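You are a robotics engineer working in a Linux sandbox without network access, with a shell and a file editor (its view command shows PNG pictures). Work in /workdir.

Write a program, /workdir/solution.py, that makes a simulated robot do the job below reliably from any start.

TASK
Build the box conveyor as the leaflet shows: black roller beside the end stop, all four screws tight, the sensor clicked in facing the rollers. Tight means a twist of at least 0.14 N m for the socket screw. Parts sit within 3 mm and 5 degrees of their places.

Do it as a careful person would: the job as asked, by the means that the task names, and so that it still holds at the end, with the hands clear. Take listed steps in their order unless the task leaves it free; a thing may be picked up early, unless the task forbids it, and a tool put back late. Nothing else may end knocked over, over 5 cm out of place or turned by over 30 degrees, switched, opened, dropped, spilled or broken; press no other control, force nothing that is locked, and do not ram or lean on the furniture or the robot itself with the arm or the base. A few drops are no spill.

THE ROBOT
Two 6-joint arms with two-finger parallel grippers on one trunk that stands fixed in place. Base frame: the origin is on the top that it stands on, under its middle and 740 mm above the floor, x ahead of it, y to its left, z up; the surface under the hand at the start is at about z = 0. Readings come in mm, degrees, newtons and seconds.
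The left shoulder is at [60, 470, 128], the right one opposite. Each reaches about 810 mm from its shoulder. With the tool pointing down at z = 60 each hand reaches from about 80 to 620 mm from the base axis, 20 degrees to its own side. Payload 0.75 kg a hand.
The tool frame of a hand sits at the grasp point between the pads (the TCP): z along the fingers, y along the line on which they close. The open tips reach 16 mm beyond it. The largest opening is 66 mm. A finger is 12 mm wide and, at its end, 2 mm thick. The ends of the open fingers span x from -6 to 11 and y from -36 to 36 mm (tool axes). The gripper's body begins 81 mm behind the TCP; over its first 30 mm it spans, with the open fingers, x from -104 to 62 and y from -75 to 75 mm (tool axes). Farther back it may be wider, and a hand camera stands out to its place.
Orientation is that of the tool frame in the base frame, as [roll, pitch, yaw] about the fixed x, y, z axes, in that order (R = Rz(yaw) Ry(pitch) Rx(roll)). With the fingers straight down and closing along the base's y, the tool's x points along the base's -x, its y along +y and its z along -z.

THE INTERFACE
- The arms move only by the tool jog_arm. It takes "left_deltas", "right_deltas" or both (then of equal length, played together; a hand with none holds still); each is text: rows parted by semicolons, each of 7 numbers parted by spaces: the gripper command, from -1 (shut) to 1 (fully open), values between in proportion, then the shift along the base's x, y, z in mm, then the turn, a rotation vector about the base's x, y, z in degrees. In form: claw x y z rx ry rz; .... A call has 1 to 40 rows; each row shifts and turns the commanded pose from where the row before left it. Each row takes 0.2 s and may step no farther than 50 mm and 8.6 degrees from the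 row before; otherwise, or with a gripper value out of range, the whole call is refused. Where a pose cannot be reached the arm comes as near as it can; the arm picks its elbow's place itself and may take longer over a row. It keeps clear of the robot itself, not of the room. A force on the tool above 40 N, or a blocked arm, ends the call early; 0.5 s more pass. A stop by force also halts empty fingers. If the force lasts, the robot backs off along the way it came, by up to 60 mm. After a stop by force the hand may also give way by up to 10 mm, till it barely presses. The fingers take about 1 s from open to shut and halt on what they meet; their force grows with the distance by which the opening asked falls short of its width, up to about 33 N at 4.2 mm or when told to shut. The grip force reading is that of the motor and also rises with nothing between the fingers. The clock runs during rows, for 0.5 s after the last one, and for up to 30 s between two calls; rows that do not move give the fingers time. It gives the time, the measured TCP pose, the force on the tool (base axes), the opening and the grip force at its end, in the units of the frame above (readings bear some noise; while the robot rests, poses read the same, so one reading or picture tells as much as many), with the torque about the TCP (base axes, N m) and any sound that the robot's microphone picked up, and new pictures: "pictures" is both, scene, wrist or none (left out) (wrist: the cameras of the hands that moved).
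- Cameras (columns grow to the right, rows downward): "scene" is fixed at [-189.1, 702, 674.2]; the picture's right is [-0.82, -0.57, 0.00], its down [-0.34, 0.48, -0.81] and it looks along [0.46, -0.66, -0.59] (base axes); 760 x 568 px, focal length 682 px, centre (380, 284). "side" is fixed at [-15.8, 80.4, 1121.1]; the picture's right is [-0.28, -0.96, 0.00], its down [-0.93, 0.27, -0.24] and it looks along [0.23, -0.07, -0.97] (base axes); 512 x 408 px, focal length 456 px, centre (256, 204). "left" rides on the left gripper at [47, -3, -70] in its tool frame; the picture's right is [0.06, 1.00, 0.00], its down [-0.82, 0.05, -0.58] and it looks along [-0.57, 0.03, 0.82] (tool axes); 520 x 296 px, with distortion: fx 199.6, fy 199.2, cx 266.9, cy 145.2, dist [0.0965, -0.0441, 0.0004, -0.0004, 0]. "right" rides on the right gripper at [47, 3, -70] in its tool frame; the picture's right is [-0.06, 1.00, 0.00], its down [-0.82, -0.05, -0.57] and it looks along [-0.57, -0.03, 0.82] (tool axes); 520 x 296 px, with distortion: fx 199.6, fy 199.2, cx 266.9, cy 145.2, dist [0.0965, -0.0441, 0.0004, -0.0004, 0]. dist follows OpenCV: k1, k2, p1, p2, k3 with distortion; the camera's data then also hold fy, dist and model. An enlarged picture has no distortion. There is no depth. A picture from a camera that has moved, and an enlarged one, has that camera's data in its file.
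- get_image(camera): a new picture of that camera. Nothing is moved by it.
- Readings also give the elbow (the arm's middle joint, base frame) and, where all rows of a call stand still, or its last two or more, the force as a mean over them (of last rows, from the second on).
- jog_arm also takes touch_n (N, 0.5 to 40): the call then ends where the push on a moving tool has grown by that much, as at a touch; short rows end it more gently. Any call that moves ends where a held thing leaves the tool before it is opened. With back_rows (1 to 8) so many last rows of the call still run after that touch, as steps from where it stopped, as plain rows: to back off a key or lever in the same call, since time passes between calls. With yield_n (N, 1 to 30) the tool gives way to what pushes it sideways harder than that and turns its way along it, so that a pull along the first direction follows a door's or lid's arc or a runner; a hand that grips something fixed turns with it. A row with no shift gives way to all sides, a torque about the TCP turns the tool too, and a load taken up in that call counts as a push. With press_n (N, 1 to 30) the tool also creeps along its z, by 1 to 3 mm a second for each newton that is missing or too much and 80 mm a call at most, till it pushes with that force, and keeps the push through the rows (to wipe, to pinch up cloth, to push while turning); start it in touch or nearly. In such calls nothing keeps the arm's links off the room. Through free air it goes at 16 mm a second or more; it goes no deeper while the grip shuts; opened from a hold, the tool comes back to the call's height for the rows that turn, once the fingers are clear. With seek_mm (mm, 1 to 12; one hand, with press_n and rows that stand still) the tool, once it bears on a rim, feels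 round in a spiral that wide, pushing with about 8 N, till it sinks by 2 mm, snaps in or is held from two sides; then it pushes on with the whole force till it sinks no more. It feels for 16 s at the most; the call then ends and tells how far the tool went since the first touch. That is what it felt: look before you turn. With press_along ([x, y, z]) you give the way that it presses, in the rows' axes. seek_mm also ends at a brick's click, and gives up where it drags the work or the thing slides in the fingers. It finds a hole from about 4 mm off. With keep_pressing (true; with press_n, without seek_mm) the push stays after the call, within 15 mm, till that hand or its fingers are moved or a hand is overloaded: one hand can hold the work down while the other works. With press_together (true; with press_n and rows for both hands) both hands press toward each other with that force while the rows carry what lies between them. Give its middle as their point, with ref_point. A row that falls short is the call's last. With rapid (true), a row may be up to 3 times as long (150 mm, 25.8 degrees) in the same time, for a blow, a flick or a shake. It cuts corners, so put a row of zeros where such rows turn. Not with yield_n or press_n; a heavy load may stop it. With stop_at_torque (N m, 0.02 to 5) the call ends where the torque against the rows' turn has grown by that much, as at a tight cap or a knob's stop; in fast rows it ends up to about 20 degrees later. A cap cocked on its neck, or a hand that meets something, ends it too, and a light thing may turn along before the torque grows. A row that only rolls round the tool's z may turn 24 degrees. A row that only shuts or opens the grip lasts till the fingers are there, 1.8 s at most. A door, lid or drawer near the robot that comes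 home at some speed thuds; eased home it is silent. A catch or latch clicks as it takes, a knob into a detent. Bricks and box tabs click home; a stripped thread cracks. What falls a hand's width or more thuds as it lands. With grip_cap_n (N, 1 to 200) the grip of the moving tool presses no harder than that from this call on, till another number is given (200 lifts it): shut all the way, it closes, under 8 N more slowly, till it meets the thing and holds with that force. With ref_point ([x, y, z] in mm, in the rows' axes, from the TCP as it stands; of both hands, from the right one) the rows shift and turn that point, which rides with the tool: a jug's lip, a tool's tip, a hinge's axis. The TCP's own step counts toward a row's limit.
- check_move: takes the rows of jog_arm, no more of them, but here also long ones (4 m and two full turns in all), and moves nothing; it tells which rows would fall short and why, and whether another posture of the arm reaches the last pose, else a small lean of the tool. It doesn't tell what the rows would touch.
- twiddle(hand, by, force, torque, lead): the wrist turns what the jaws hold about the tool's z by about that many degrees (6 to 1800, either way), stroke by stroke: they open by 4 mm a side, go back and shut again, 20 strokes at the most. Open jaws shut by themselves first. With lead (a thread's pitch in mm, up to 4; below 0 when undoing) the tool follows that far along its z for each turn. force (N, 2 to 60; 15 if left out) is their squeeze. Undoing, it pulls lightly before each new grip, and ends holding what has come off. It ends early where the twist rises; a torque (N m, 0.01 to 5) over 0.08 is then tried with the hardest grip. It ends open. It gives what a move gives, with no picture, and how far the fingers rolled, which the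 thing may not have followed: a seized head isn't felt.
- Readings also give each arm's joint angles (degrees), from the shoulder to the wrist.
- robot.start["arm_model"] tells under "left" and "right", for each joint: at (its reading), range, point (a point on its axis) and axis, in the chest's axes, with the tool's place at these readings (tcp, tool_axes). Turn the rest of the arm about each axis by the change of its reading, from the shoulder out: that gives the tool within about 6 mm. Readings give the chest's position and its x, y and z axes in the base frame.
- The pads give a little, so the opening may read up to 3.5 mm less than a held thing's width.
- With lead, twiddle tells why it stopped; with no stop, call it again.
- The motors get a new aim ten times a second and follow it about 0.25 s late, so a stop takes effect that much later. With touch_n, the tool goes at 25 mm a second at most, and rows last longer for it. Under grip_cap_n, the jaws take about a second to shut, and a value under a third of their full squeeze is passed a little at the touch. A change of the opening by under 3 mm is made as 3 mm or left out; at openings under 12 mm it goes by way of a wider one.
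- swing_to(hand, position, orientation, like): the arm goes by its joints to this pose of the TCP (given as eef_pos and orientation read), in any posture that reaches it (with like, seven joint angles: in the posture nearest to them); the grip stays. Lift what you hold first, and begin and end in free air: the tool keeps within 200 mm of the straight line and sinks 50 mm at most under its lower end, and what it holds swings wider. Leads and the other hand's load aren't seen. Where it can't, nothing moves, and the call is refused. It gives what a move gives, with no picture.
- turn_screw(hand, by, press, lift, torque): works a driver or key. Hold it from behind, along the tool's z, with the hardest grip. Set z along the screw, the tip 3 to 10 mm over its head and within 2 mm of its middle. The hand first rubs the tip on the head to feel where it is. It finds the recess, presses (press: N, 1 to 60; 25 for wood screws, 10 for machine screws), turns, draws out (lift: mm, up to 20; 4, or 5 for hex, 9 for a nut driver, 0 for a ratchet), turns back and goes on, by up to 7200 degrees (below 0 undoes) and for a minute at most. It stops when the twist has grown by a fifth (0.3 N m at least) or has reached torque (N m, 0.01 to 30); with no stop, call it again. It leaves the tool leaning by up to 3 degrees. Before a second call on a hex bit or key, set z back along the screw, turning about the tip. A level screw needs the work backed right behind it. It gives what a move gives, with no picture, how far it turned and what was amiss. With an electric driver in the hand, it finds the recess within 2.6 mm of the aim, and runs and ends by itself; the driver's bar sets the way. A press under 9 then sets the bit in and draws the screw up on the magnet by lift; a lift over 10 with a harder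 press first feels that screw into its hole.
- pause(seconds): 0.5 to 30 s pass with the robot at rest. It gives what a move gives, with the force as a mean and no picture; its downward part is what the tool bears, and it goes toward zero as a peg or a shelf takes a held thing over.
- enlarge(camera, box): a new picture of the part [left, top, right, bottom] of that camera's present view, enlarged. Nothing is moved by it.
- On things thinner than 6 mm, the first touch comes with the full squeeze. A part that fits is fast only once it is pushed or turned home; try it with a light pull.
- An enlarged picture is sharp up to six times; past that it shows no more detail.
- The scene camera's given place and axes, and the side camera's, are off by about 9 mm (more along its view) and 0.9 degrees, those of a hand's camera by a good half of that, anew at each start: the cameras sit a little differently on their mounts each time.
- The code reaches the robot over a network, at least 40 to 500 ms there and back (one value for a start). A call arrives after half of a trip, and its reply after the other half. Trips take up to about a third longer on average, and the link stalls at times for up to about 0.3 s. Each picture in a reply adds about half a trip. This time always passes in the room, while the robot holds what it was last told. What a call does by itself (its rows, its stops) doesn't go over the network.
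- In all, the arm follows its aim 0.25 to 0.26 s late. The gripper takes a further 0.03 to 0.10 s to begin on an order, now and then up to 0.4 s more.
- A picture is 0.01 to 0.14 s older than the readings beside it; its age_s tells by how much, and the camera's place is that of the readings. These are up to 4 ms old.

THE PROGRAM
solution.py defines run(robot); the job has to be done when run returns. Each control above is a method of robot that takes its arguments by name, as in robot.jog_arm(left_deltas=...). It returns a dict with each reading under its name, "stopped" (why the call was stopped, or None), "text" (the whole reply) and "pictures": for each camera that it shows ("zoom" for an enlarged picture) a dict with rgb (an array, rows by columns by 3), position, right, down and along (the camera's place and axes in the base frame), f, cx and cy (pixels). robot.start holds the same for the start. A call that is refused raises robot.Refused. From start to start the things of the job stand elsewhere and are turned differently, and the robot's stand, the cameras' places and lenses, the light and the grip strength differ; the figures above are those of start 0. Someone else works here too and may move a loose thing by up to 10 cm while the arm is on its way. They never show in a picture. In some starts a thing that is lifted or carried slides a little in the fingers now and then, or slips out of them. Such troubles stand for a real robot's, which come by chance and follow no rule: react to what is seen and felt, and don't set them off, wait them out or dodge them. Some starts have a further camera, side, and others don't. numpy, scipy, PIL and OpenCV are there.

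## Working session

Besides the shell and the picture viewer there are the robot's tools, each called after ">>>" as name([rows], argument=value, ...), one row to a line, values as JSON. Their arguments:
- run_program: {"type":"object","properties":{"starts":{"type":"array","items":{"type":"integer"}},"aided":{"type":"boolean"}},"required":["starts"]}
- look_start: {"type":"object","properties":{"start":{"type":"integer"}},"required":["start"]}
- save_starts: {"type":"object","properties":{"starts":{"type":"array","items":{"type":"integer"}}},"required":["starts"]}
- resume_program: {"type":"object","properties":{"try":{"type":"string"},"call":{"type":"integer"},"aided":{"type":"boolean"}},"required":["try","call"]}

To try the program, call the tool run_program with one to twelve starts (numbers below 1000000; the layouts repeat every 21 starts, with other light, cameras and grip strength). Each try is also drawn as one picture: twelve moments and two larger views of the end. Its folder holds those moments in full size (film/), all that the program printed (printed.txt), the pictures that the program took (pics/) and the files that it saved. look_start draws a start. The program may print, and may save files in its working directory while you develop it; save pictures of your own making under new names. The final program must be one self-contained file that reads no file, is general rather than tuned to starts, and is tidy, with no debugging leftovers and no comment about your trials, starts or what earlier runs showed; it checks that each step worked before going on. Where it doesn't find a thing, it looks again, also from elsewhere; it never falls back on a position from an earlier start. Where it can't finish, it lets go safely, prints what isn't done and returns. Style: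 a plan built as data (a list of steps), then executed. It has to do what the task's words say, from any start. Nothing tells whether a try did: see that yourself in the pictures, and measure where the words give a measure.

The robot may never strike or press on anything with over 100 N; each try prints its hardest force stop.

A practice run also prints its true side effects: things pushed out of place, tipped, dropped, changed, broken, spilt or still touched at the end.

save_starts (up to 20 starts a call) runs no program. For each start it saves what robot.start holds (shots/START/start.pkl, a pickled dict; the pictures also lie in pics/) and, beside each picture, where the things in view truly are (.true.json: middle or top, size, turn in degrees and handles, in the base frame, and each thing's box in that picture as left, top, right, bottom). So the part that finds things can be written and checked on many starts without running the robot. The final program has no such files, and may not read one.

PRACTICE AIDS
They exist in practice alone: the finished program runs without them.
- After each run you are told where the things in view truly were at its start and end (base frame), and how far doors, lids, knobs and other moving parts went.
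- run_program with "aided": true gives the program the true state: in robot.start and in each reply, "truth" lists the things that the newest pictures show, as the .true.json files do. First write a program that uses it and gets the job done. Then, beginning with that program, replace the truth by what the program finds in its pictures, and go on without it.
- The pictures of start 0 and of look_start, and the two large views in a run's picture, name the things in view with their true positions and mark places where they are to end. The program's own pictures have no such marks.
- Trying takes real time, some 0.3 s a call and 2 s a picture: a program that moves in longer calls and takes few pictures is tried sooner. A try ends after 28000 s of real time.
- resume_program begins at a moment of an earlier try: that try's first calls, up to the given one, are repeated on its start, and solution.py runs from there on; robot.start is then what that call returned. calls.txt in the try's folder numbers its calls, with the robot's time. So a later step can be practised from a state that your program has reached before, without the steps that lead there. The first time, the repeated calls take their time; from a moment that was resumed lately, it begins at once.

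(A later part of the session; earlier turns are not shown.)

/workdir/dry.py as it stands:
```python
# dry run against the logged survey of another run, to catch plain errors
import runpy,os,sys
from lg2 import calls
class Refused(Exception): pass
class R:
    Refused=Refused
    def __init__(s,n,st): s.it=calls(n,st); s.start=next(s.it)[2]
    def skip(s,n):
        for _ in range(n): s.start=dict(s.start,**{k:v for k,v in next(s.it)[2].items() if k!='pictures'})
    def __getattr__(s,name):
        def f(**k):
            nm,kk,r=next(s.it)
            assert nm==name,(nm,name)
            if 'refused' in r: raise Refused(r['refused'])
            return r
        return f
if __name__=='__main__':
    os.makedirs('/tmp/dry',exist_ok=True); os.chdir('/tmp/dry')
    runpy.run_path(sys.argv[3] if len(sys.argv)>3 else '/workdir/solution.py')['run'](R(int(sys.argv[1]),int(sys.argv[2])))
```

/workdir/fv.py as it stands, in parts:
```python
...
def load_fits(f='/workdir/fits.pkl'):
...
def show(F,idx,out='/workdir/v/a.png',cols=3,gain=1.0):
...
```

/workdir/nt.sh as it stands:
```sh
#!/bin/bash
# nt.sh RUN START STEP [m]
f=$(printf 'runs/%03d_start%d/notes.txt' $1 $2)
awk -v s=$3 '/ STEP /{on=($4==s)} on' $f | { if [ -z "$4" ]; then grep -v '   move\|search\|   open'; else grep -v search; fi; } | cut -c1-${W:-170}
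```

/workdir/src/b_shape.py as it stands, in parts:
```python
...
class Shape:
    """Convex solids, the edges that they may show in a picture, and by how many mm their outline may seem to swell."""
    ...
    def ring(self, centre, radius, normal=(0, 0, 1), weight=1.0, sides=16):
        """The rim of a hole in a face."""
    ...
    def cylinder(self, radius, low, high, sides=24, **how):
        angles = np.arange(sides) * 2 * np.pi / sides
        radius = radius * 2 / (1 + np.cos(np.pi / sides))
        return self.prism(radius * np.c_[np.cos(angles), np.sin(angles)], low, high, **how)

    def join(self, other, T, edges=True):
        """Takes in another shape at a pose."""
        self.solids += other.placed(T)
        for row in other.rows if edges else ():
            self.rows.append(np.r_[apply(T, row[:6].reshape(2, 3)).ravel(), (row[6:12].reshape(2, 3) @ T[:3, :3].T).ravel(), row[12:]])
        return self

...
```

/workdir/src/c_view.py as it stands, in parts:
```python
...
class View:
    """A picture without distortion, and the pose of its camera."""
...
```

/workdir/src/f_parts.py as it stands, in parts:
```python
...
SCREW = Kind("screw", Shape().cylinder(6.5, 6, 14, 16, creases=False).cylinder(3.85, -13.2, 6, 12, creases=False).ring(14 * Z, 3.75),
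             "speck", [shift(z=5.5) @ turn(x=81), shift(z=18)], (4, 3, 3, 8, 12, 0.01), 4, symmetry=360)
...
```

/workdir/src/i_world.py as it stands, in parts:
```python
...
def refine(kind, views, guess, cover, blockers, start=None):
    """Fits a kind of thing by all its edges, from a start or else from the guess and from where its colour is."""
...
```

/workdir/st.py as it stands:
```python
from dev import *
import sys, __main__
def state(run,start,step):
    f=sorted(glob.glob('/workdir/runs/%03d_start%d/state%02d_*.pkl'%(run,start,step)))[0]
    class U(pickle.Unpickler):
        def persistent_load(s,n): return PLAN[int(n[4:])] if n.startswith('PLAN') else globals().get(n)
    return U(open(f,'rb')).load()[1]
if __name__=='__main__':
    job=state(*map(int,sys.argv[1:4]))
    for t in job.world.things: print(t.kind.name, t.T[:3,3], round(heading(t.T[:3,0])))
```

View /workdir/runs/027_start13/film.png

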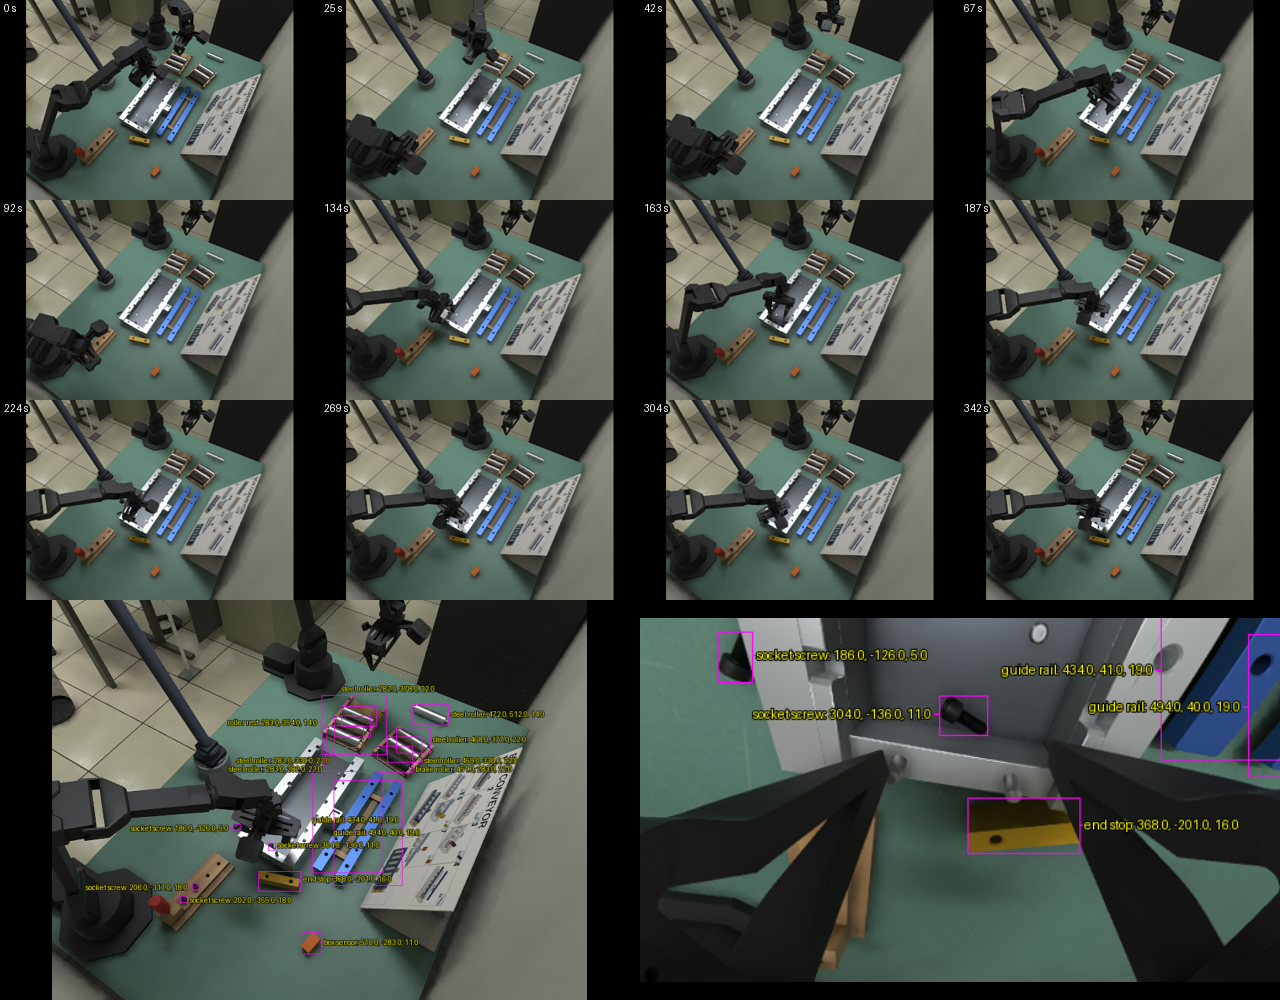

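View /workdir/runs/027_start11/film.png

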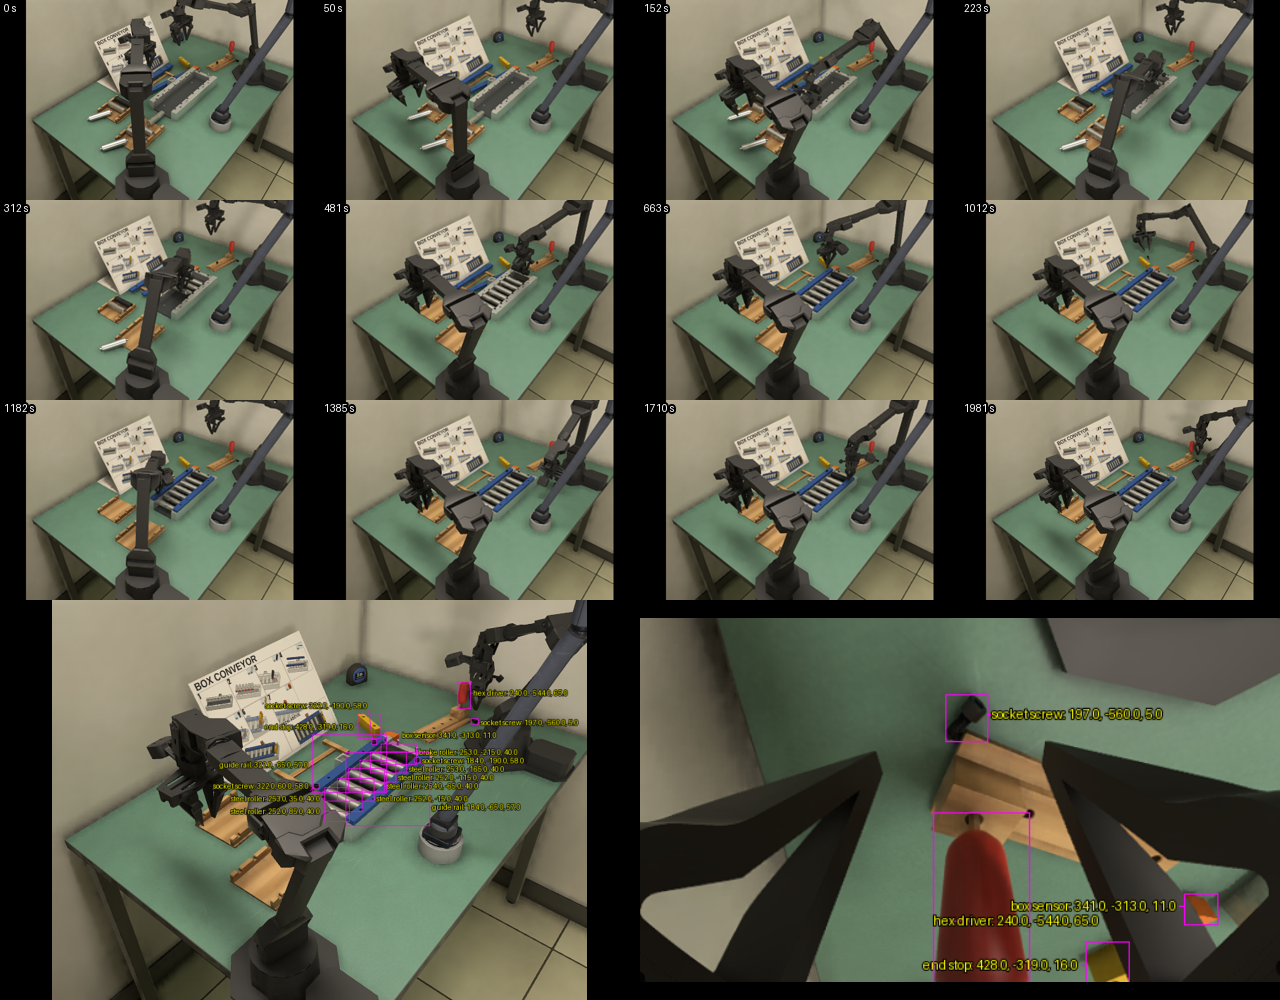

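```bash
cd /workdir; python3 st.py 27 11 11 | grep -v roller; W=150 ./nt.sh 27 11 13 | grep -v measure | head -20;  W=150 ./nt.sh 27 11 15 | grep -v measure | head -40; W=150 ./nt.sh 27 11 17 | head -8
```

```text
frame [246.68 -66.5   -0.06] -91
end stop [ 418.44 -321.93   16.  ] 158
sensor [ 332.4  -314.98   12.67] 86
screw holder [ 245.71 -469.92    0.6 ] -102
rail rest [443.72 -80.44   0.8 ] 86
screw [  81.31 -317.87    5.93] 1
screw [ 254.06 -430.07   17.7 ] 15
screw [ 187.19 -560.6     5.93] -116
screw [ 197.08 -285.4     5.93] -79
549 835s STEP 13 set screw 2
549 835s  plan right screw 81.3 -317.9 5.9 cost 14 tilt 29 hold -7 0 10 0 70 0 open 28 spot 423 -397 6
553 848s   confirm False screw 81.3 -317.9 5.9 err -7.7 0.1 0.9 fits scr:0.50/172/1.0
553 848s !! set screw 2: the screw is not where it was
559 868s  plan right screw 80.6 -317.6 5.9 cost 14 tilt 29 hold -7 0 10 0 70 0 open 28 spot 383 -430 6
563 880s   confirm True screw 80.8 -317.1 6.1 err -8.2 0.9 1.1 fits scr:0.68/185/0.9
566 882s   confirm False screw 80.8 -317.1 6.1 err -8.2 0.9 1.1 fits scr:0.46/181/1.0
566 882s !! set screw 2: the screw is not where it was
578 918s  plan right screw 80.0 -317.5 5.9 cost 14 tilt 29 hold -7 0 10 0 70 0 open 28 spot 424 -408 6
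582 931s   confirm True screw 80.8 -317.2 6.2 err -8.2 0.8 1.2 fits scr:0.63/168/1.0
585 934s   confirm False screw 80.8 -317.2 6.2 err -8.2 0.8 1.2 fits scr:0.51/203/1.0
585 934s !! set screw 2: the screw is not where it was
591 951s  plan right screw 197.1 -285.4 5.9 cost 20 tilt 10 hold 2 0 14 -99 0 0 open 42.50 spot 100 -186 6
595 964s   confirm True screw 196.2 -288.0 5.4 err -8.8 -1.0 0.4 fits scr:0.62/180/1.0
595 964s  plan right screw 196.2 -288.0 5.4 cost 17 tilt 7 hold 2 -0 14 0 -137 117 open 42.50 spot 443 -401 6
599 973s   confirm True screw 196.5 -288.5 6.3 err -8.5 -1.5 1.3 fits scr:0.68/167/1.0
602 976s   confirm True screw 196.4 -289.6 7.2 err -8.6 -2.6 2.2 fits scr:0.63/189/1.0
618 1003s   confirm True screw 441.3 -400.7 6.2 err -9.7 -2.7 1.2 fits scr:0.70/190/1.0
618 1003s  plan right screw 441.3 -400.7 6.2 cost 8 tilt 41 hold 8 0 21 -0 -140 -0 open 28 spot False
622 1012s   confirm True screw 441.5 -400.5 5.9 err -9.5 -2.5 0.9 fits scr:0.80/196/0.9
780 1228s STEP 15 set screw 3
780 1228s  plan right screw 208.8 -280.1 6.1 cost 17 tilt 11 hold 12 0 15 -0 -99 -0 open 21 spot 362 -390 6
785 1246s   confirm False screw 208.8 -280.1 6.1 err 119.8 37.9 1.1 fits scr:0.28/156/0.3
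785 1246s !! set screw 3: the screw is not where it was
793 1266s  plan right screw 81.5 -318.7 5.9 cost 14 tilt 29 hold -7 0 10 0 70 0 open 28 spot 385 -388 6
797 1277s   confirm False screw 81.5 -318.7 5.9 err -7.5 -0.7 0.9 fits scr:0.55/185/1.0
797 1277s !! set screw 3: the screw is not where it was
805 1301s  plan right screw 82.0 -319.1 5.9 cost 14 tilt 29 hold -7 0 10 0 70 0 open 28 spot 406 -388 6
809 1314s   confirm False screw 82.0 -319.1 5.9 err -7.0 -1.1 0.9 fits scr:0.52/165/0.9
809 1314s !! set screw 3: the screw is not where it was
817 1335s  plan right screw 81.2 -316.6 5.9 cost 14 tilt 29 hold -7 0 10 0 70 0 open 28 spot 412 -425 6
821 1348s   confirm True screw 80.8 -317.0 6.2 err -8.2 1.0 1.2 fits scr:0.64/179/1.0
824 1351s   confirm False screw 80.8 -317.0 6.2 err -8.2 1.0 1.2 fits scr:0.47/181/1.0
824 1351s !! set screw 3: the screw is not where it was
832 1372s  plan right screw 81.3 -316.5 5.9 cost 14 tilt 29 hold -7 0 10 0 70 0 open 28 spot 414 -404 6
836 1385s   confirm True screw 81.0 -317.0 6.1 err -8.0 1.0 1.1 fits scr:0.65/166/1.0
839 1387s   confirm False screw 81.0 -317.0 6.1 err -8.0 1.0 1.1 fits scr:0.50/197/1.0
839 1387s !! set screw 3: the screw is not where it was
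845 1403s  plan right screw 81.0 -316.4 5.9 cost 15 tilt 29 hold -7 0 10 0 70 0 open 28 spot 411 -417 6
849 1415s   confirm True screw 81.0 -317.0 6.1 err -8.0 1.0 1.1 fits scr:0.65/169/1.0
852 1418s   confirm False screw 81.0 -317.0 6.1 err -8.0 1.0 1.1 fits scr:0.47/183/1.0
852 1418s !! set screw 3: the screw is not where it was
862 1447s  plan right screw 80.5 -317.6 5.9 cost 15 tilt 14 hold -8 0 12 0 85 0 open 28 spot 427 -425 6
866 1460s   confirm True screw 81.3 -317.0 6.0 err -7.7 1.0 1.0 fits scr:0.76/193/1.0
869 1462s   confirm True screw 81.2 -317.4 5.9 err -7.8 0.6 0.9 fits scr:0.77/210/1.0
886 1483s   confirm True screw 427.5 -425.2 6.2 err -10.5 -3.2 1.2 fits scr:0.74/188/1.0
886 1483s  plan right screw 427.5 -425.2 6.2 cost 8 tilt 41 hold 8 0 21 -0 -140 -0 open 28 spot False
890 1494s   confirm True screw 428.2 -424.8 5.9 err -9.8 -2.8 0.9 fits scr:0.83/193/0.8
893 1496s   confirm True screw 428.0 -424.3 5.1 err -10.0 -2.3 0.1 fits scr:0.76/212/0.7
954 1609s   confirm True screw 113.0 -239.9 5.8 err -7.0 0.1 0.8 fits scr:0.81/191/1.0
954 1609s  plan left screw 113.0 -239.9 5.8 cost 15 tilt 41 hold -4 0 21 0 140 0 open 28 spot False
959 1624s   confirm True screw 112.8 -241.1 5.4 err -7.2 -1.1 0.4 fits scr:0.64/147/0.9
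962 1626s   confirm True screw 112.8 -240.8 5.5 err -7.2 -0.8 0.5 fits scr:0.81/174/1.0
984 1656s    home 0.85 127 0.9 0.8 0.0 -2.0 -0.2 0.4 0.0 score 38 -37
1109 1832s STEP 17 set screw 4
1113 1843s   confirm True screw 186.6 -559.7 6.0 err -10.4 0.3 1.0 fits scr:0.81/186/1.0
1113 1843s !! set screw 4: no hand can get hold of the screw
1118 1850s   confirm True screw 186.5 -559.7 6.0 err -10.5 0.3 1.0 fits scr:0.81/186/1.0
1118 1850s !! set screw 4: no hand can get hold of the screw
1123 1857s   confirm True screw 186.3 -559.5 6.0 err -10.7 0.5 1.0 fits scr:0.80/182/1.0
1123 1857s !! set screw 4: no hand can get hold of the screw
1128 1864s   confirm True screw 186.5 -560.0 6.1 err -10.5 0.0 1.1 fits scr:0.79/184/1.0
```

```bash
cd /workdir; KIND=screw python3 rp.py 27 11 553 563 566 869 | cut -c1-600; python3 - <<'E'
from fv import *
F=load_fits()
idx=[max(i for i,o in enumerate(F) if o['call']==c) for c in (553,563,566,869)]
show(F,idx,cols=2,gain=1.3)
E
```

```text
[(0, 553, 'scr', 0.55), (1, 553, 'scr', 0.5), (2, 563, 'scr', 0.66), (3, 563, 'scr', 0.48), (4, 563, 'scr', 0.68), (5, 566, 'scr', 0.5), (6, 566, 'scr', 0.46), (7, 869, 'scr', 0.8), (8, 869, 'scr', 0.55), (9, 869, 'scr', 0.77)]
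```

View /workdir/v/a.png

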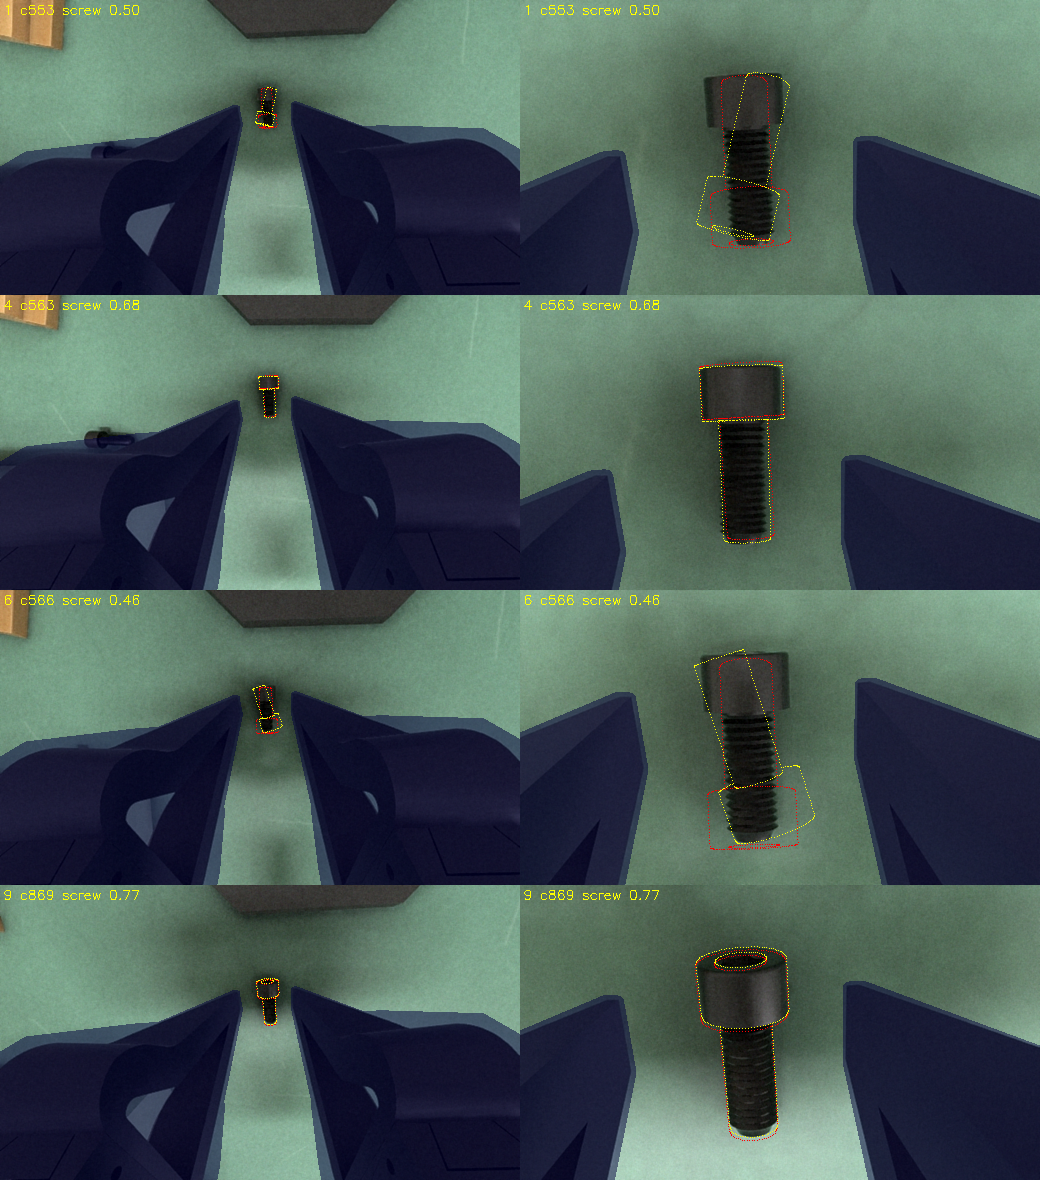

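```bash
cd /workdir; for s in 3 14 9 4; do echo "== $s"; grep -E 'STEP|!!|confirm False|gauge' runs/027_start$s/notes.txt | awk '/set screw 1/{f=1} /end stop/{f=0} f' | grep -B1 '!!' | grep -v '^--' | cut -c1-200 | head -14; done
```

```text
== 3
581 1147s   confirm False screw 233.2 -337.4 19.3 err 2.2 -9.4 -2.7 fits scr:0.48/133/1.0
581 1147s !! set screw 1: the screw is not where it was
657 1280s   gauge 2.96 truth [372.0, -140.0, 61.0, 0] fits fra:0.72/773/1.0 scr:0.35/166/1.0 scr:0.74/153/1.0 scr:0.36/161/1.0 scr:0.34/161/1.0
670 1300s !! tighten screw 1: the screw cannot be made out in its hole
756 1416s   confirm False screw 365.6 -250.7 5.7 err -2.4 -2.7 0.7 fits scr:0.58/184/0.7
756 1416s !! set screw 2: the screw is not where it was
1138 1998s   confirm False screw 223.4 -342.1 13.3 err -7.6 -14.1 -8.7 fits scr:0.43/116/1.0
1138 1998s !! set screw 4: the screw is not where it was
1148 2021s   confirm False screw 221.9 -326.2 17.8 err -9.1 1.8 -4.2 fits scr:0.58/134/1.0
1148 2021s !! set screw 4: the screw is not where it was
1158 2044s   confirm False screw 221.4 -325.6 17.6 err -9.6 2.4 -4.4 fits scr:0.54/135/1.0
1158 2044s !! set screw 4: the screw is not where it was
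1168 2072s   confirm False screw 221.9 -325.5 17.4 err -9.1 2.5 -4.6 fits scr:0.59/138/1.0
1168 2072s !! set screw 4: the screw is not where it was
== 14
428 624s   gauge 3.70 truth [372.0, -140.0, 61.0, 0] fits fra:0.73/750/1.0 scr:0.34/165/1.0 scr:0.80/160/1.0 scr:0.41/164/1.0 scr:0.36/163/1.0
441 641s !! tighten screw 1: the screw cannot be made out in its hole
700 953s   gauge 1.68 truth [372.0, 110.0, 58.0, 0] fits fra:0.73/500/1.0 scr:0.45/59/1.0 scr:0.69/91/1.0 scr:0.69/91/1.0 scr:0.35/91/1.0
712 968s !! tighten screw 2: the screw cannot be made out in its hole
789 1070s   confirm False screw 139.9 -196.8 5.9 err -5.1 1.2 0.9 fits scr:0.49/161/1.0
789 1070s !! set screw 3: the screw is not where it was
964 1296s   confirm False screw 325.9 -264.8 7.5 err -4.1 0.2 -2.5 fits scr:0.55/123/0.7
964 1296s !! set screw 4: the screw is not where it was
982 1347s !! set screw 4: no hand can get hold of the screw
== 9
1106 1694s STEP 17 set screw 4
1211 1880s !! set screw 4: the fingers missed the screw
1225 1899s !! set screw 4: the fingers missed the screw
1271 1980s   confirm False screw 244.1 109.3 60.0 err -71.9 19.3 49.0 fits scr:0.48/145/0.7
1271 1980s !! set screw 4: the screw is not where it was
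1282 2020s   confirm False screw 316.7 93.5 6.7 err 0.7 3.5 -4.3 fits scr:0.58/75/0.9
1282 2020s !! set screw 4: the screw is not where it was
1330 2250s   confirm False screw 270.9 -132.8 6.7 err 36.9 7.2 -51.3 fits scr:0.35/94/1.0
1330 2250s !! set screw 4: the screw is not where it was
1373 2465s !! set screw 4: no screw is in sight
1420 2715s   confirm False screw 349.6 -131.2 6.6 err -22.4 8.8 -51.4 fits scr:0.79/12/0.0
1420 2715s !! set screw 4: the screw is not where it was
1467 2940s   confirm False screw 359.5 132.1 7.1 err -12.5 22.1 -50.9 fits scr:0.73/41/0.0
1467 2940s !! set screw 4: the screw is not where it was
== 4
740 977s   confirm False screw 305.7 -245.2 5.7 err 2.7 1.8 0.7 fits scr:0.41/182/1.0
740 977s !! set screw 3: the screw is not where it was
```

```bash
cd /workdir; (time ZOOM=1 OUT=/workdir/f11.pkl KIND=screw python3 rp.py 27 11 549-660 >/dev/null) 2>&1 | grep real & (ZOOM=1 OUT=/workdir/f14.pkl KIND=screw python3 rp.py 27 14 390-720 > /dev/null); wait; ls -la f11.pkl f14.pkl
```

```text
real	1m9.772s
-rw-r--r-- 1 agent agent 183723031 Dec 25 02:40 f11.pkl
-rw-r--r-- 1 agent agent 228148396 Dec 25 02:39 f14.pkl
```

```bash
cd /workdir; cat > t7.py <<'E'
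from fv import *
import sys
def small(v,ppm,T):
    d=np.linalg.norm(v.T[:3,3]-T[:3,3]); k=ppm*d/v.f
    if k>=1 or v.f<300: return v
    w,h=np.round(v.size*k).astype(int); k=w/v.size[0]
    u=View(dict(rgb=cv2.resize(v.rgb,None,fx=k,fy=k,interpolation=cv2.INTER_AREA),f=v.f*k,cx=(v.centre[0]+.5)*k,cy=(v.centre[1]+.5)*k),v.T)
    u.blind=cv2.resize(v.blind.astype(np.uint8),u.rgb.shape[1::-1],interpolation=cv2.INTER_NEAREST)>0
    return u
def screw(r):
    return Shape().cylinder(6.5, 6, 14, 16, creases=False).cylinder(r, -13.2, 6, 12, creases=False).ring(14 * Z, 3.75)
if __name__=='__main__':
  for name in sys.argv[1:]:
    F=load_fits(name); calls=sorted({o['call'] for o in F})
    for c in calls:
        G=[o for o in F if o['call']==c]
        if len(G) not in (2,3,4): continue
        G=G[:2] if len(G)<4 else G
        line='%d %4.1f '%(c,G[0]['views'][-1].f/np.linalg.norm(G[0]['views'][-1].T[:3,3]-G[0]['T'][:3,3]))
        for ppm,r in ((99,3.85),(99,3.6),(5,3.6),(3.5,3.6)):
            SCREW.shape=screw(r)
            line+=' | '+' '.join('%.2f'%refine(SCREW,[small(v,ppm,o['T']) for v in o['views']],o['guess'],o['cover'],o['blockers'],o['start']).share for o in G)
        print(line)
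    del F
E
python3 t7.py f11.pkl f14.pkl
```

```text
549  6.5  | 0.77 0.49 0.55 0.51 | 0.77 0.49 0.55 0.51 | 0.77 0.48 0.57 0.58 | 0.80 0.81 0.60 0.61
553  6.0  | 0.55 0.49 | 0.64 0.49 | 0.65 0.52 | 0.79 0.56
563  6.1  | 0.66 0.48 | 0.66 0.50 | 0.67 0.50 | 0.78 0.56
566  6.7  | 0.50 0.46 | 0.65 0.48 | 0.71 0.47 | 0.80 0.56
582  6.0  | 0.63 0.50 | 0.66 0.52 | 0.65 0.50 | 0.82 0.53
585  6.9  | 0.48 0.51 | 0.69 0.52 | 0.74 0.47 | 0.81 0.51
595  5.8  | 0.60 0.62 | 0.60 0.72 | 0.57 0.72 | 0.59 0.77
599  6.0  | 0.71 0.53 | 0.71 0.51 | 0.69 0.52 | 0.74 0.56
602  7.0  | 0.64 0.53 | 0.68 0.53 | 0.69 0.52 | 0.71 0.55
618  6.1  | 0.65 0.53 | 0.78 0.56 | 0.81 0.55 | 0.86 0.59
622  5.8  | 0.72 0.51 | 0.75 0.46 | 0.75 0.49 | 0.82 0.50
625  6.4  | 0.72 0.53 | 0.65 0.50 | 0.65 0.50 | 0.80 0.50
392  5.6  | 0.87 0.86 0.83 0.35 | 0.87 0.86 0.83 0.37 | 0.87 0.86 0.83 0.38 | 0.87 0.87 0.86 0.55
397  6.6  | 0.39 0.82 0.82 0.83 | 0.39 0.82 0.82 0.83 | 0.43 0.82 0.82 0.83 | 0.81 0.82 0.81 0.82
404  7.0  | 0.36 0.78 0.78 0.31 | 0.36 0.78 0.78 0.31 | 0.42 0.79 0.80 0.80 | 0.81 0.81 0.81 0.81
417  6.6  | 0.35 0.81 0.81 0.35 | 0.35 0.81 0.81 0.35 | 0.36 0.82 0.81 0.80 | 0.81 0.81 0.81 0.81
428  7.0  | 0.34 0.80 0.41 0.36 | 0.34 0.80 0.41 0.36 | 0.80 0.80 0.80 0.39 | 0.81 0.80 0.81 0.57
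441  7.2  | 0.33 0.37 0.36 0.34 | 0.33 0.37 0.36 0.34 | 0.62 0.78 0.39 0.36 | 0.80 0.80 0.79 0.52
446  5.7  | 0.82 0.83 0.83 0.34 | 0.82 0.83 0.83 0.33 | 0.82 0.83 0.83 0.35 | 0.81 0.82 0.84 0.40
450  6.9  | 0.82 0.82 0.50 0.45 | 0.82 0.82 0.50 0.45 | 0.83 0.83 0.82 0.50 | 0.83 0.83 0.84 0.55
457  7.2  | 0.76 0.76 0.37 0.46 | 0.76 0.76 0.37 0.46 | 0.80 0.80 0.80 0.50 | 0.82 0.82 0.81 0.55
470  6.8  | 0.83 0.83 0.44 0.42 | 0.83 0.83 0.44 0.42 | 0.82 0.82 0.53 0.54 | 0.83 0.82 0.58 0.57
505  6.7  | 0.81 0.81 0.48 0.48 | 0.81 0.81 0.48 0.48 | 0.80 0.80 0.53 0.53 | 0.81 0.81 0.59 0.59
521  6.8  | 0.74 0.75 0.45 0.48 | 0.74 0.75 0.45 0.48 | 0.76 0.76 0.51 0.51 | 0.79 0.79 0.56 0.55
537  6.9  | 0.74 0.39 0.45 0.45 | 0.74 0.39 0.45 0.45 | 0.76 0.77 0.53 0.53 | 0.79 0.80 0.58 0.58
542  5.8  | 0.83 0.61 | 0.83 0.60 | 0.82 0.61 | 0.82 0.67
545  6.8  | 0.81 0.55 | 0.81 0.52 | 0.82 0.60 | 0.82 0.67
570  5.4  | 0.84 0.83 0.81 0.40 | 0.84 0.83 0.81 0.40 | 0.84 0.83 0.81 0.37 | 0.84 0.83 0.82 0.45
575  6.3  | 0.39 0.76 0.76 0.76 | 0.39 0.76 0.76 0.76 | 0.39 0.79 0.79 0.79 | 0.78 0.78 0.79 0.78
582  6.6  | 0.39 0.75 0.74 0.75 | 0.39 0.75 0.74 0.75 | 0.40 0.76 0.76 0.76 | 0.77 0.78 0.78 0.77
595  6.3  | 0.40 0.78 0.78 0.37 | 0.40 0.78 0.78 0.36 | 0.39 0.78 0.79 0.78 | 0.78 0.79 0.79 0.79
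607  6.4  | 0.38 0.74 0.74 0.34 | 0.38 0.74 0.74 0.34 | 0.38 0.75 0.75 0.75 | 0.76 0.77 0.77 0.77
620  6.6  | 0.34 0.75 0.75 0.35 | 0.34 0.75 0.75 0.35 | 0.77 0.77 0.77 0.35 | 0.80 0.80 0.80 0.79
633  6.5  | 0.75 0.75 0.75 0.34 | 0.75 0.75 0.75 0.34 | 0.76 0.77 0.76 0.36 | 0.79 0.79 0.79 0.79
646  6.5  | 0.72 0.76 0.76 0.34 | 0.72 0.76 0.76 0.34 | 0.77 0.77 0.77 0.36 | 0.78 0.78 0.79 0.79
660  6.7  | 0.72 0.75 0.75 0.35 | 0.72 0.75 0.75 0.35 | 0.77 0.77 0.77 0.77 | 0.79 0.79 0.79 0.79
676  6.5  | 0.45 0.74 0.74 0.36 | 0.45 0.74 0.74 0.36 | 0.76 0.77 0.77 0.39 | 0.79 0.79 0.79 0.79
689  6.9  | 0.33 0.74 0.74 0.39 | 0.33 0.74 0.74 0.39 | 0.74 0.74 0.74 0.74 | 0.76 0.75 0.75 0.76
700  6.3  | 0.45 0.69 0.69 0.35 | 0.45 0.69 0.69 0.35 | 0.73 0.74 0.74 0.75 | 0.79 0.79 0.79 0.79
712  6.6  | 0.33 0.61 0.60 0.66 | 0.33 0.61 0.60 0.66 | 0.36 0.69 0.68 0.68 | 0.72 0.72 0.72 0.72
717  5.4  | 0.73 0.80 0.82 0.26 | 0.73 0.80 0.82 0.29 | 0.74 0.79 0.81 0.27 | 0.78 0.81 0.83 0.41
```

```bash
cd /workdir; W=190 ./nt.sh 27 9 17 | head -64
```

```text
1106 1694s STEP 17 set screw 4
1106 1694s  plan right screw 218.9 -377.5 5.9 cost 13 tilt 14 hold -8 0 12 0 85 0 open 28 spot 402 -416 6
1110 1707s   confirm True screw 219.0 -376.5 6.1 err 5.0 -0.5 1.1 fits scr:0.80/187/1.0
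1113 1710s   confirm True screw 218.9 -376.9 6.1 err 4.9 -0.9 1.1 fits scr:0.80/210/1.0
1119 1717s   measure False tool 216.5 -383.0 63.6 hold -10.6 -0.5 15.4 -0.4 83.6 0.3 err 4.8 -0.2 -3.9 S 241.5 109.1 q -3 129 -4 69 -16 0.71/184 fra:0.00/0/1.0
1122 1727s   measure False tool 402.8 -423.4 71.3 hold -10.8 -0.2 17.0 -0.5 83.3 0.3 err 4.0 -1.9 -4.0 S 241.5 109.1 q 12 111 -17 52 -106 0.71/184 fra:0.00/0/1.0
1129 1740s   confirm True screw 402.8 -416.5 6.2 err 4.8 -2.5 1.2 fits scr:0.79/187/1.0
1129 1740s  plan right screw 402.8 -416.5 6.2 cost 8 tilt 41 hold 8 0 21 -0 -140 -0 open 28 spot False
1133 1751s   confirm True screw 402.8 -416.1 5.8 err 4.8 -2.1 0.8 fits scr:0.83/188/0.9
1136 1754s   confirm True screw 402.6 -415.9 5.2 err 4.6 -1.9 0.2 fits scr:0.78/203/0.8
1147 1774s   measure True seat -5.6 -1.6 32.0 ends -0.1 -0.3 -0.0 hold 9.2 -0.1 27.9 -0.6 -139.0 -1.2 err 4.9 5.7 -3.0 S 241.5 109.0 q 44 60 36 52 -63 0.82/127 fra:0.85/396/1.0
1150 1781s   measure True seat -4.4 -1.2 19.3 ends -1.5 -0.6 -0.1 hold 6.3 -0.6 32.9 -0.7 -129.5 -1.3 err 3.2 11.3 -6.6 S 241.4 109.0 q 44 63 39 51 -66 0.78/127 fra:0.85/426/1.0
1160 1799s   measure True seat 0.7 1.4 35.1 ends 0.7 0.4 -0.0 hold 5.9 -0.7 31.6 -0.3 -134.7 -1.4 err 0.8 10.4 -3.8 S 241.4 109.0 q 45 63 55 58 -86 0.78/113 fra:0.84/390/1.0
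1163 1801s   measure True seat 0.8 0.0 15.9 ends -0.0 0.0 -0.0 hold 6.0 -0.8 31.6 -0.2 -135.0 -1.4 err 1.4 9.2 -5.1 S 241.4 109.0 q 47 60 48 58 -81 0.74/131 fra:0.84/417/1.0
1170 1809s   measure True seat -0.2 2.4 11.3 ends -0.2 0.1 -0.0 hold 8.1 0.0 26.8 0.4 -132.6 0.9 err 3.8 7.2 -3.6 S 241.4 109.0 q 48 61 50 56 -84 0.75/114 fra:0.82/400/1.0
1174 1813s   measure True seat -0.2 1.4 37.7 ends -0.1 -0.2 -0.0 hold 7.2 -0.2 27.0 0.4 -131.6 0.0 err 2.8 8.2 -4.2 S 241.4 109.0 q 45 61 50 57 -83 0.79/98 fra:0.84/378/1.0
1177 1816s   measure True seat 1.6 -0.1 17.1 ends -0.4 -0.1 -0.0 hold 7.0 0.1 28.3 0.6 -129.4 1.0 err 2.3 8.5 -2.8 S 241.4 109.0 q 46 64 53 55 -87 0.82/130 fra:0.84/410/1.0
1186 1831s   measure True seat 0.9 2.0 25.9 ends -0.8 -0.5 -0.0 hold 7.5 -0.4 26.7 1.1 -124.2 0.4 err 3.4 8.1 -3.0 S 241.4 109.0 q 46 65 56 55 -90 0.78/167 fra:0.83/257/1.0
1190 1845s   measure True tool 98.8 121.2 71.2 hold 9.3 0.5 22.2 0.5 -122.7 0.7 err 7.4 0.4 -3.9 S 241.4 109.1 q 47 59 15 52 146 0.77/170 fra:0.85/21/1.0
1197 1854s   confirm True screw 94.4 136.5 6.0 err 7.4 0.5 1.0 fits scr:0.79/190/0.9
1197 1854s  plan left screw 94.4 136.5 6.0 cost 8 tilt 41 hold 8 0 21 -0 -140 -0 open 28 spot False
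1202 1867s   confirm True screw 93.9 137.3 5.0 err 6.9 1.3 -0.0 fits scr:0.69/204/0.8
1205 1870s   confirm True screw 93.8 137.0 4.4 err 6.8 1.0 -0.6 fits scr:0.70/217/0.7
1211 1880s !! set screw 4: the fingers missed the screw
1212 1882s  plan left screw 93.8 137.0 4.4 cost 13 tilt 32 hold 9 0 20 -0 -132 -0 open 28 spot False
1216 1887s   confirm True screw 94.1 137.2 4.1 err 7.1 1.2 -0.9 fits scr:0.81/204/0.7
1219 1890s   confirm True screw 93.9 136.6 3.8 err 6.9 0.6 -1.2 fits scr:0.80/219/0.8
1225 1899s !! set screw 4: the fingers missed the screw
1226 1901s  plan left screw 93.9 136.6 3.8 cost 19 tilt 40 hold 8 0 21 -0 -140 -0 open 21 spot False
1230 1907s   confirm True screw 93.9 137.5 3.7 err 6.9 1.5 -1.3 fits scr:0.77/197/0.8
1233 1910s   confirm True screw 93.6 137.1 3.7 err 6.6 1.1 -1.3 fits scr:0.72/222/0.7
1244 1932s   measure True seat -1.7 -4.7 27.5 ends -0.1 0.0 -0.0 hold 11.4 0.7 20.5 0.3 -138.7 0.7 err 7.8 -1.2 0.7 S 241.5 109.1 q 36 77 -37 95 132 0.81/128 fra:0.84/662/1.0
1247 1934s   measure True seat -0.1 -5.7 14.8 ends -0.1 0.3 -0.0 hold 10.2 0.9 22.8 0.2 -140.1 -0.0 err 5.8 -1.8 -0.1 S 241.5 109.1 q 37 77 -38 94 133 0.82/127 fra:0.83/669/1.0
1255 1946s   measure True seat -0.3 2.6 -3.2 ends -0.1 -0.6 -0.0 hold 9.7 -0.3 23.8 0.1 -137.2 0.2 err 5.1 -1.7 -14.0 S 241.5 109.1 q 37 79 -37 90 134 0.65/60 fra:0.83/544/1.0
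1260 1955s    home 0.38 80 1.0 -1.4 0.9 -7.8 -0.0 -0.1 -0.0 score -13 -12
1265 1969s    home 0.35 133 0.9 0.1 0.7 -4.9 0.1 0.0 0.0 score -27 -40
1269 1980s    home 0.38 138 0.4 0.1 -1.3 0.4 0.4 0.3 0.0 score -23 -37
1271 1980s   confirm False screw 244.1 109.3 60.0 err -71.9 19.3 49.0 fits scr:0.48/145/0.7
1271 1980s !! set screw 4: the screw is not where it was
1282 2020s   confirm False screw 316.7 93.5 6.7 err 0.7 3.5 -4.3 fits scr:0.58/75/0.9
1282 2020s !! set screw 4: the screw is not where it was
1330 2250s   confirm False screw 270.9 -132.8 6.7 err 36.9 7.2 -51.3 fits scr:0.35/94/1.0
1330 2250s !! set screw 4: the screw is not where it was
1373 2465s !! set screw 4: no screw is in sight
1420 2715s   confirm False screw 349.6 -131.2 6.6 err -22.4 8.8 -51.4 fits scr:0.79/12/0.0
1420 2715s !! set screw 4: the screw is not where it was
1467 2940s   confirm False screw 359.5 132.1 7.1 err -12.5 22.1 -50.9 fits scr:0.73/41/0.0
1467 2940s !! set screw 4: the screw is not where it was
1489 3018s   confirm False screw 317.7 90.2 7.0 err 1.7 0.2 -4.0 fits scr:0.52/42/1.0
1489 3018s !! set screw 4: the screw is not where it was
1533 3212s !! set screw 4: no screw is in sight
1575 3409s !! set screw 4: no screw is in sight
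```

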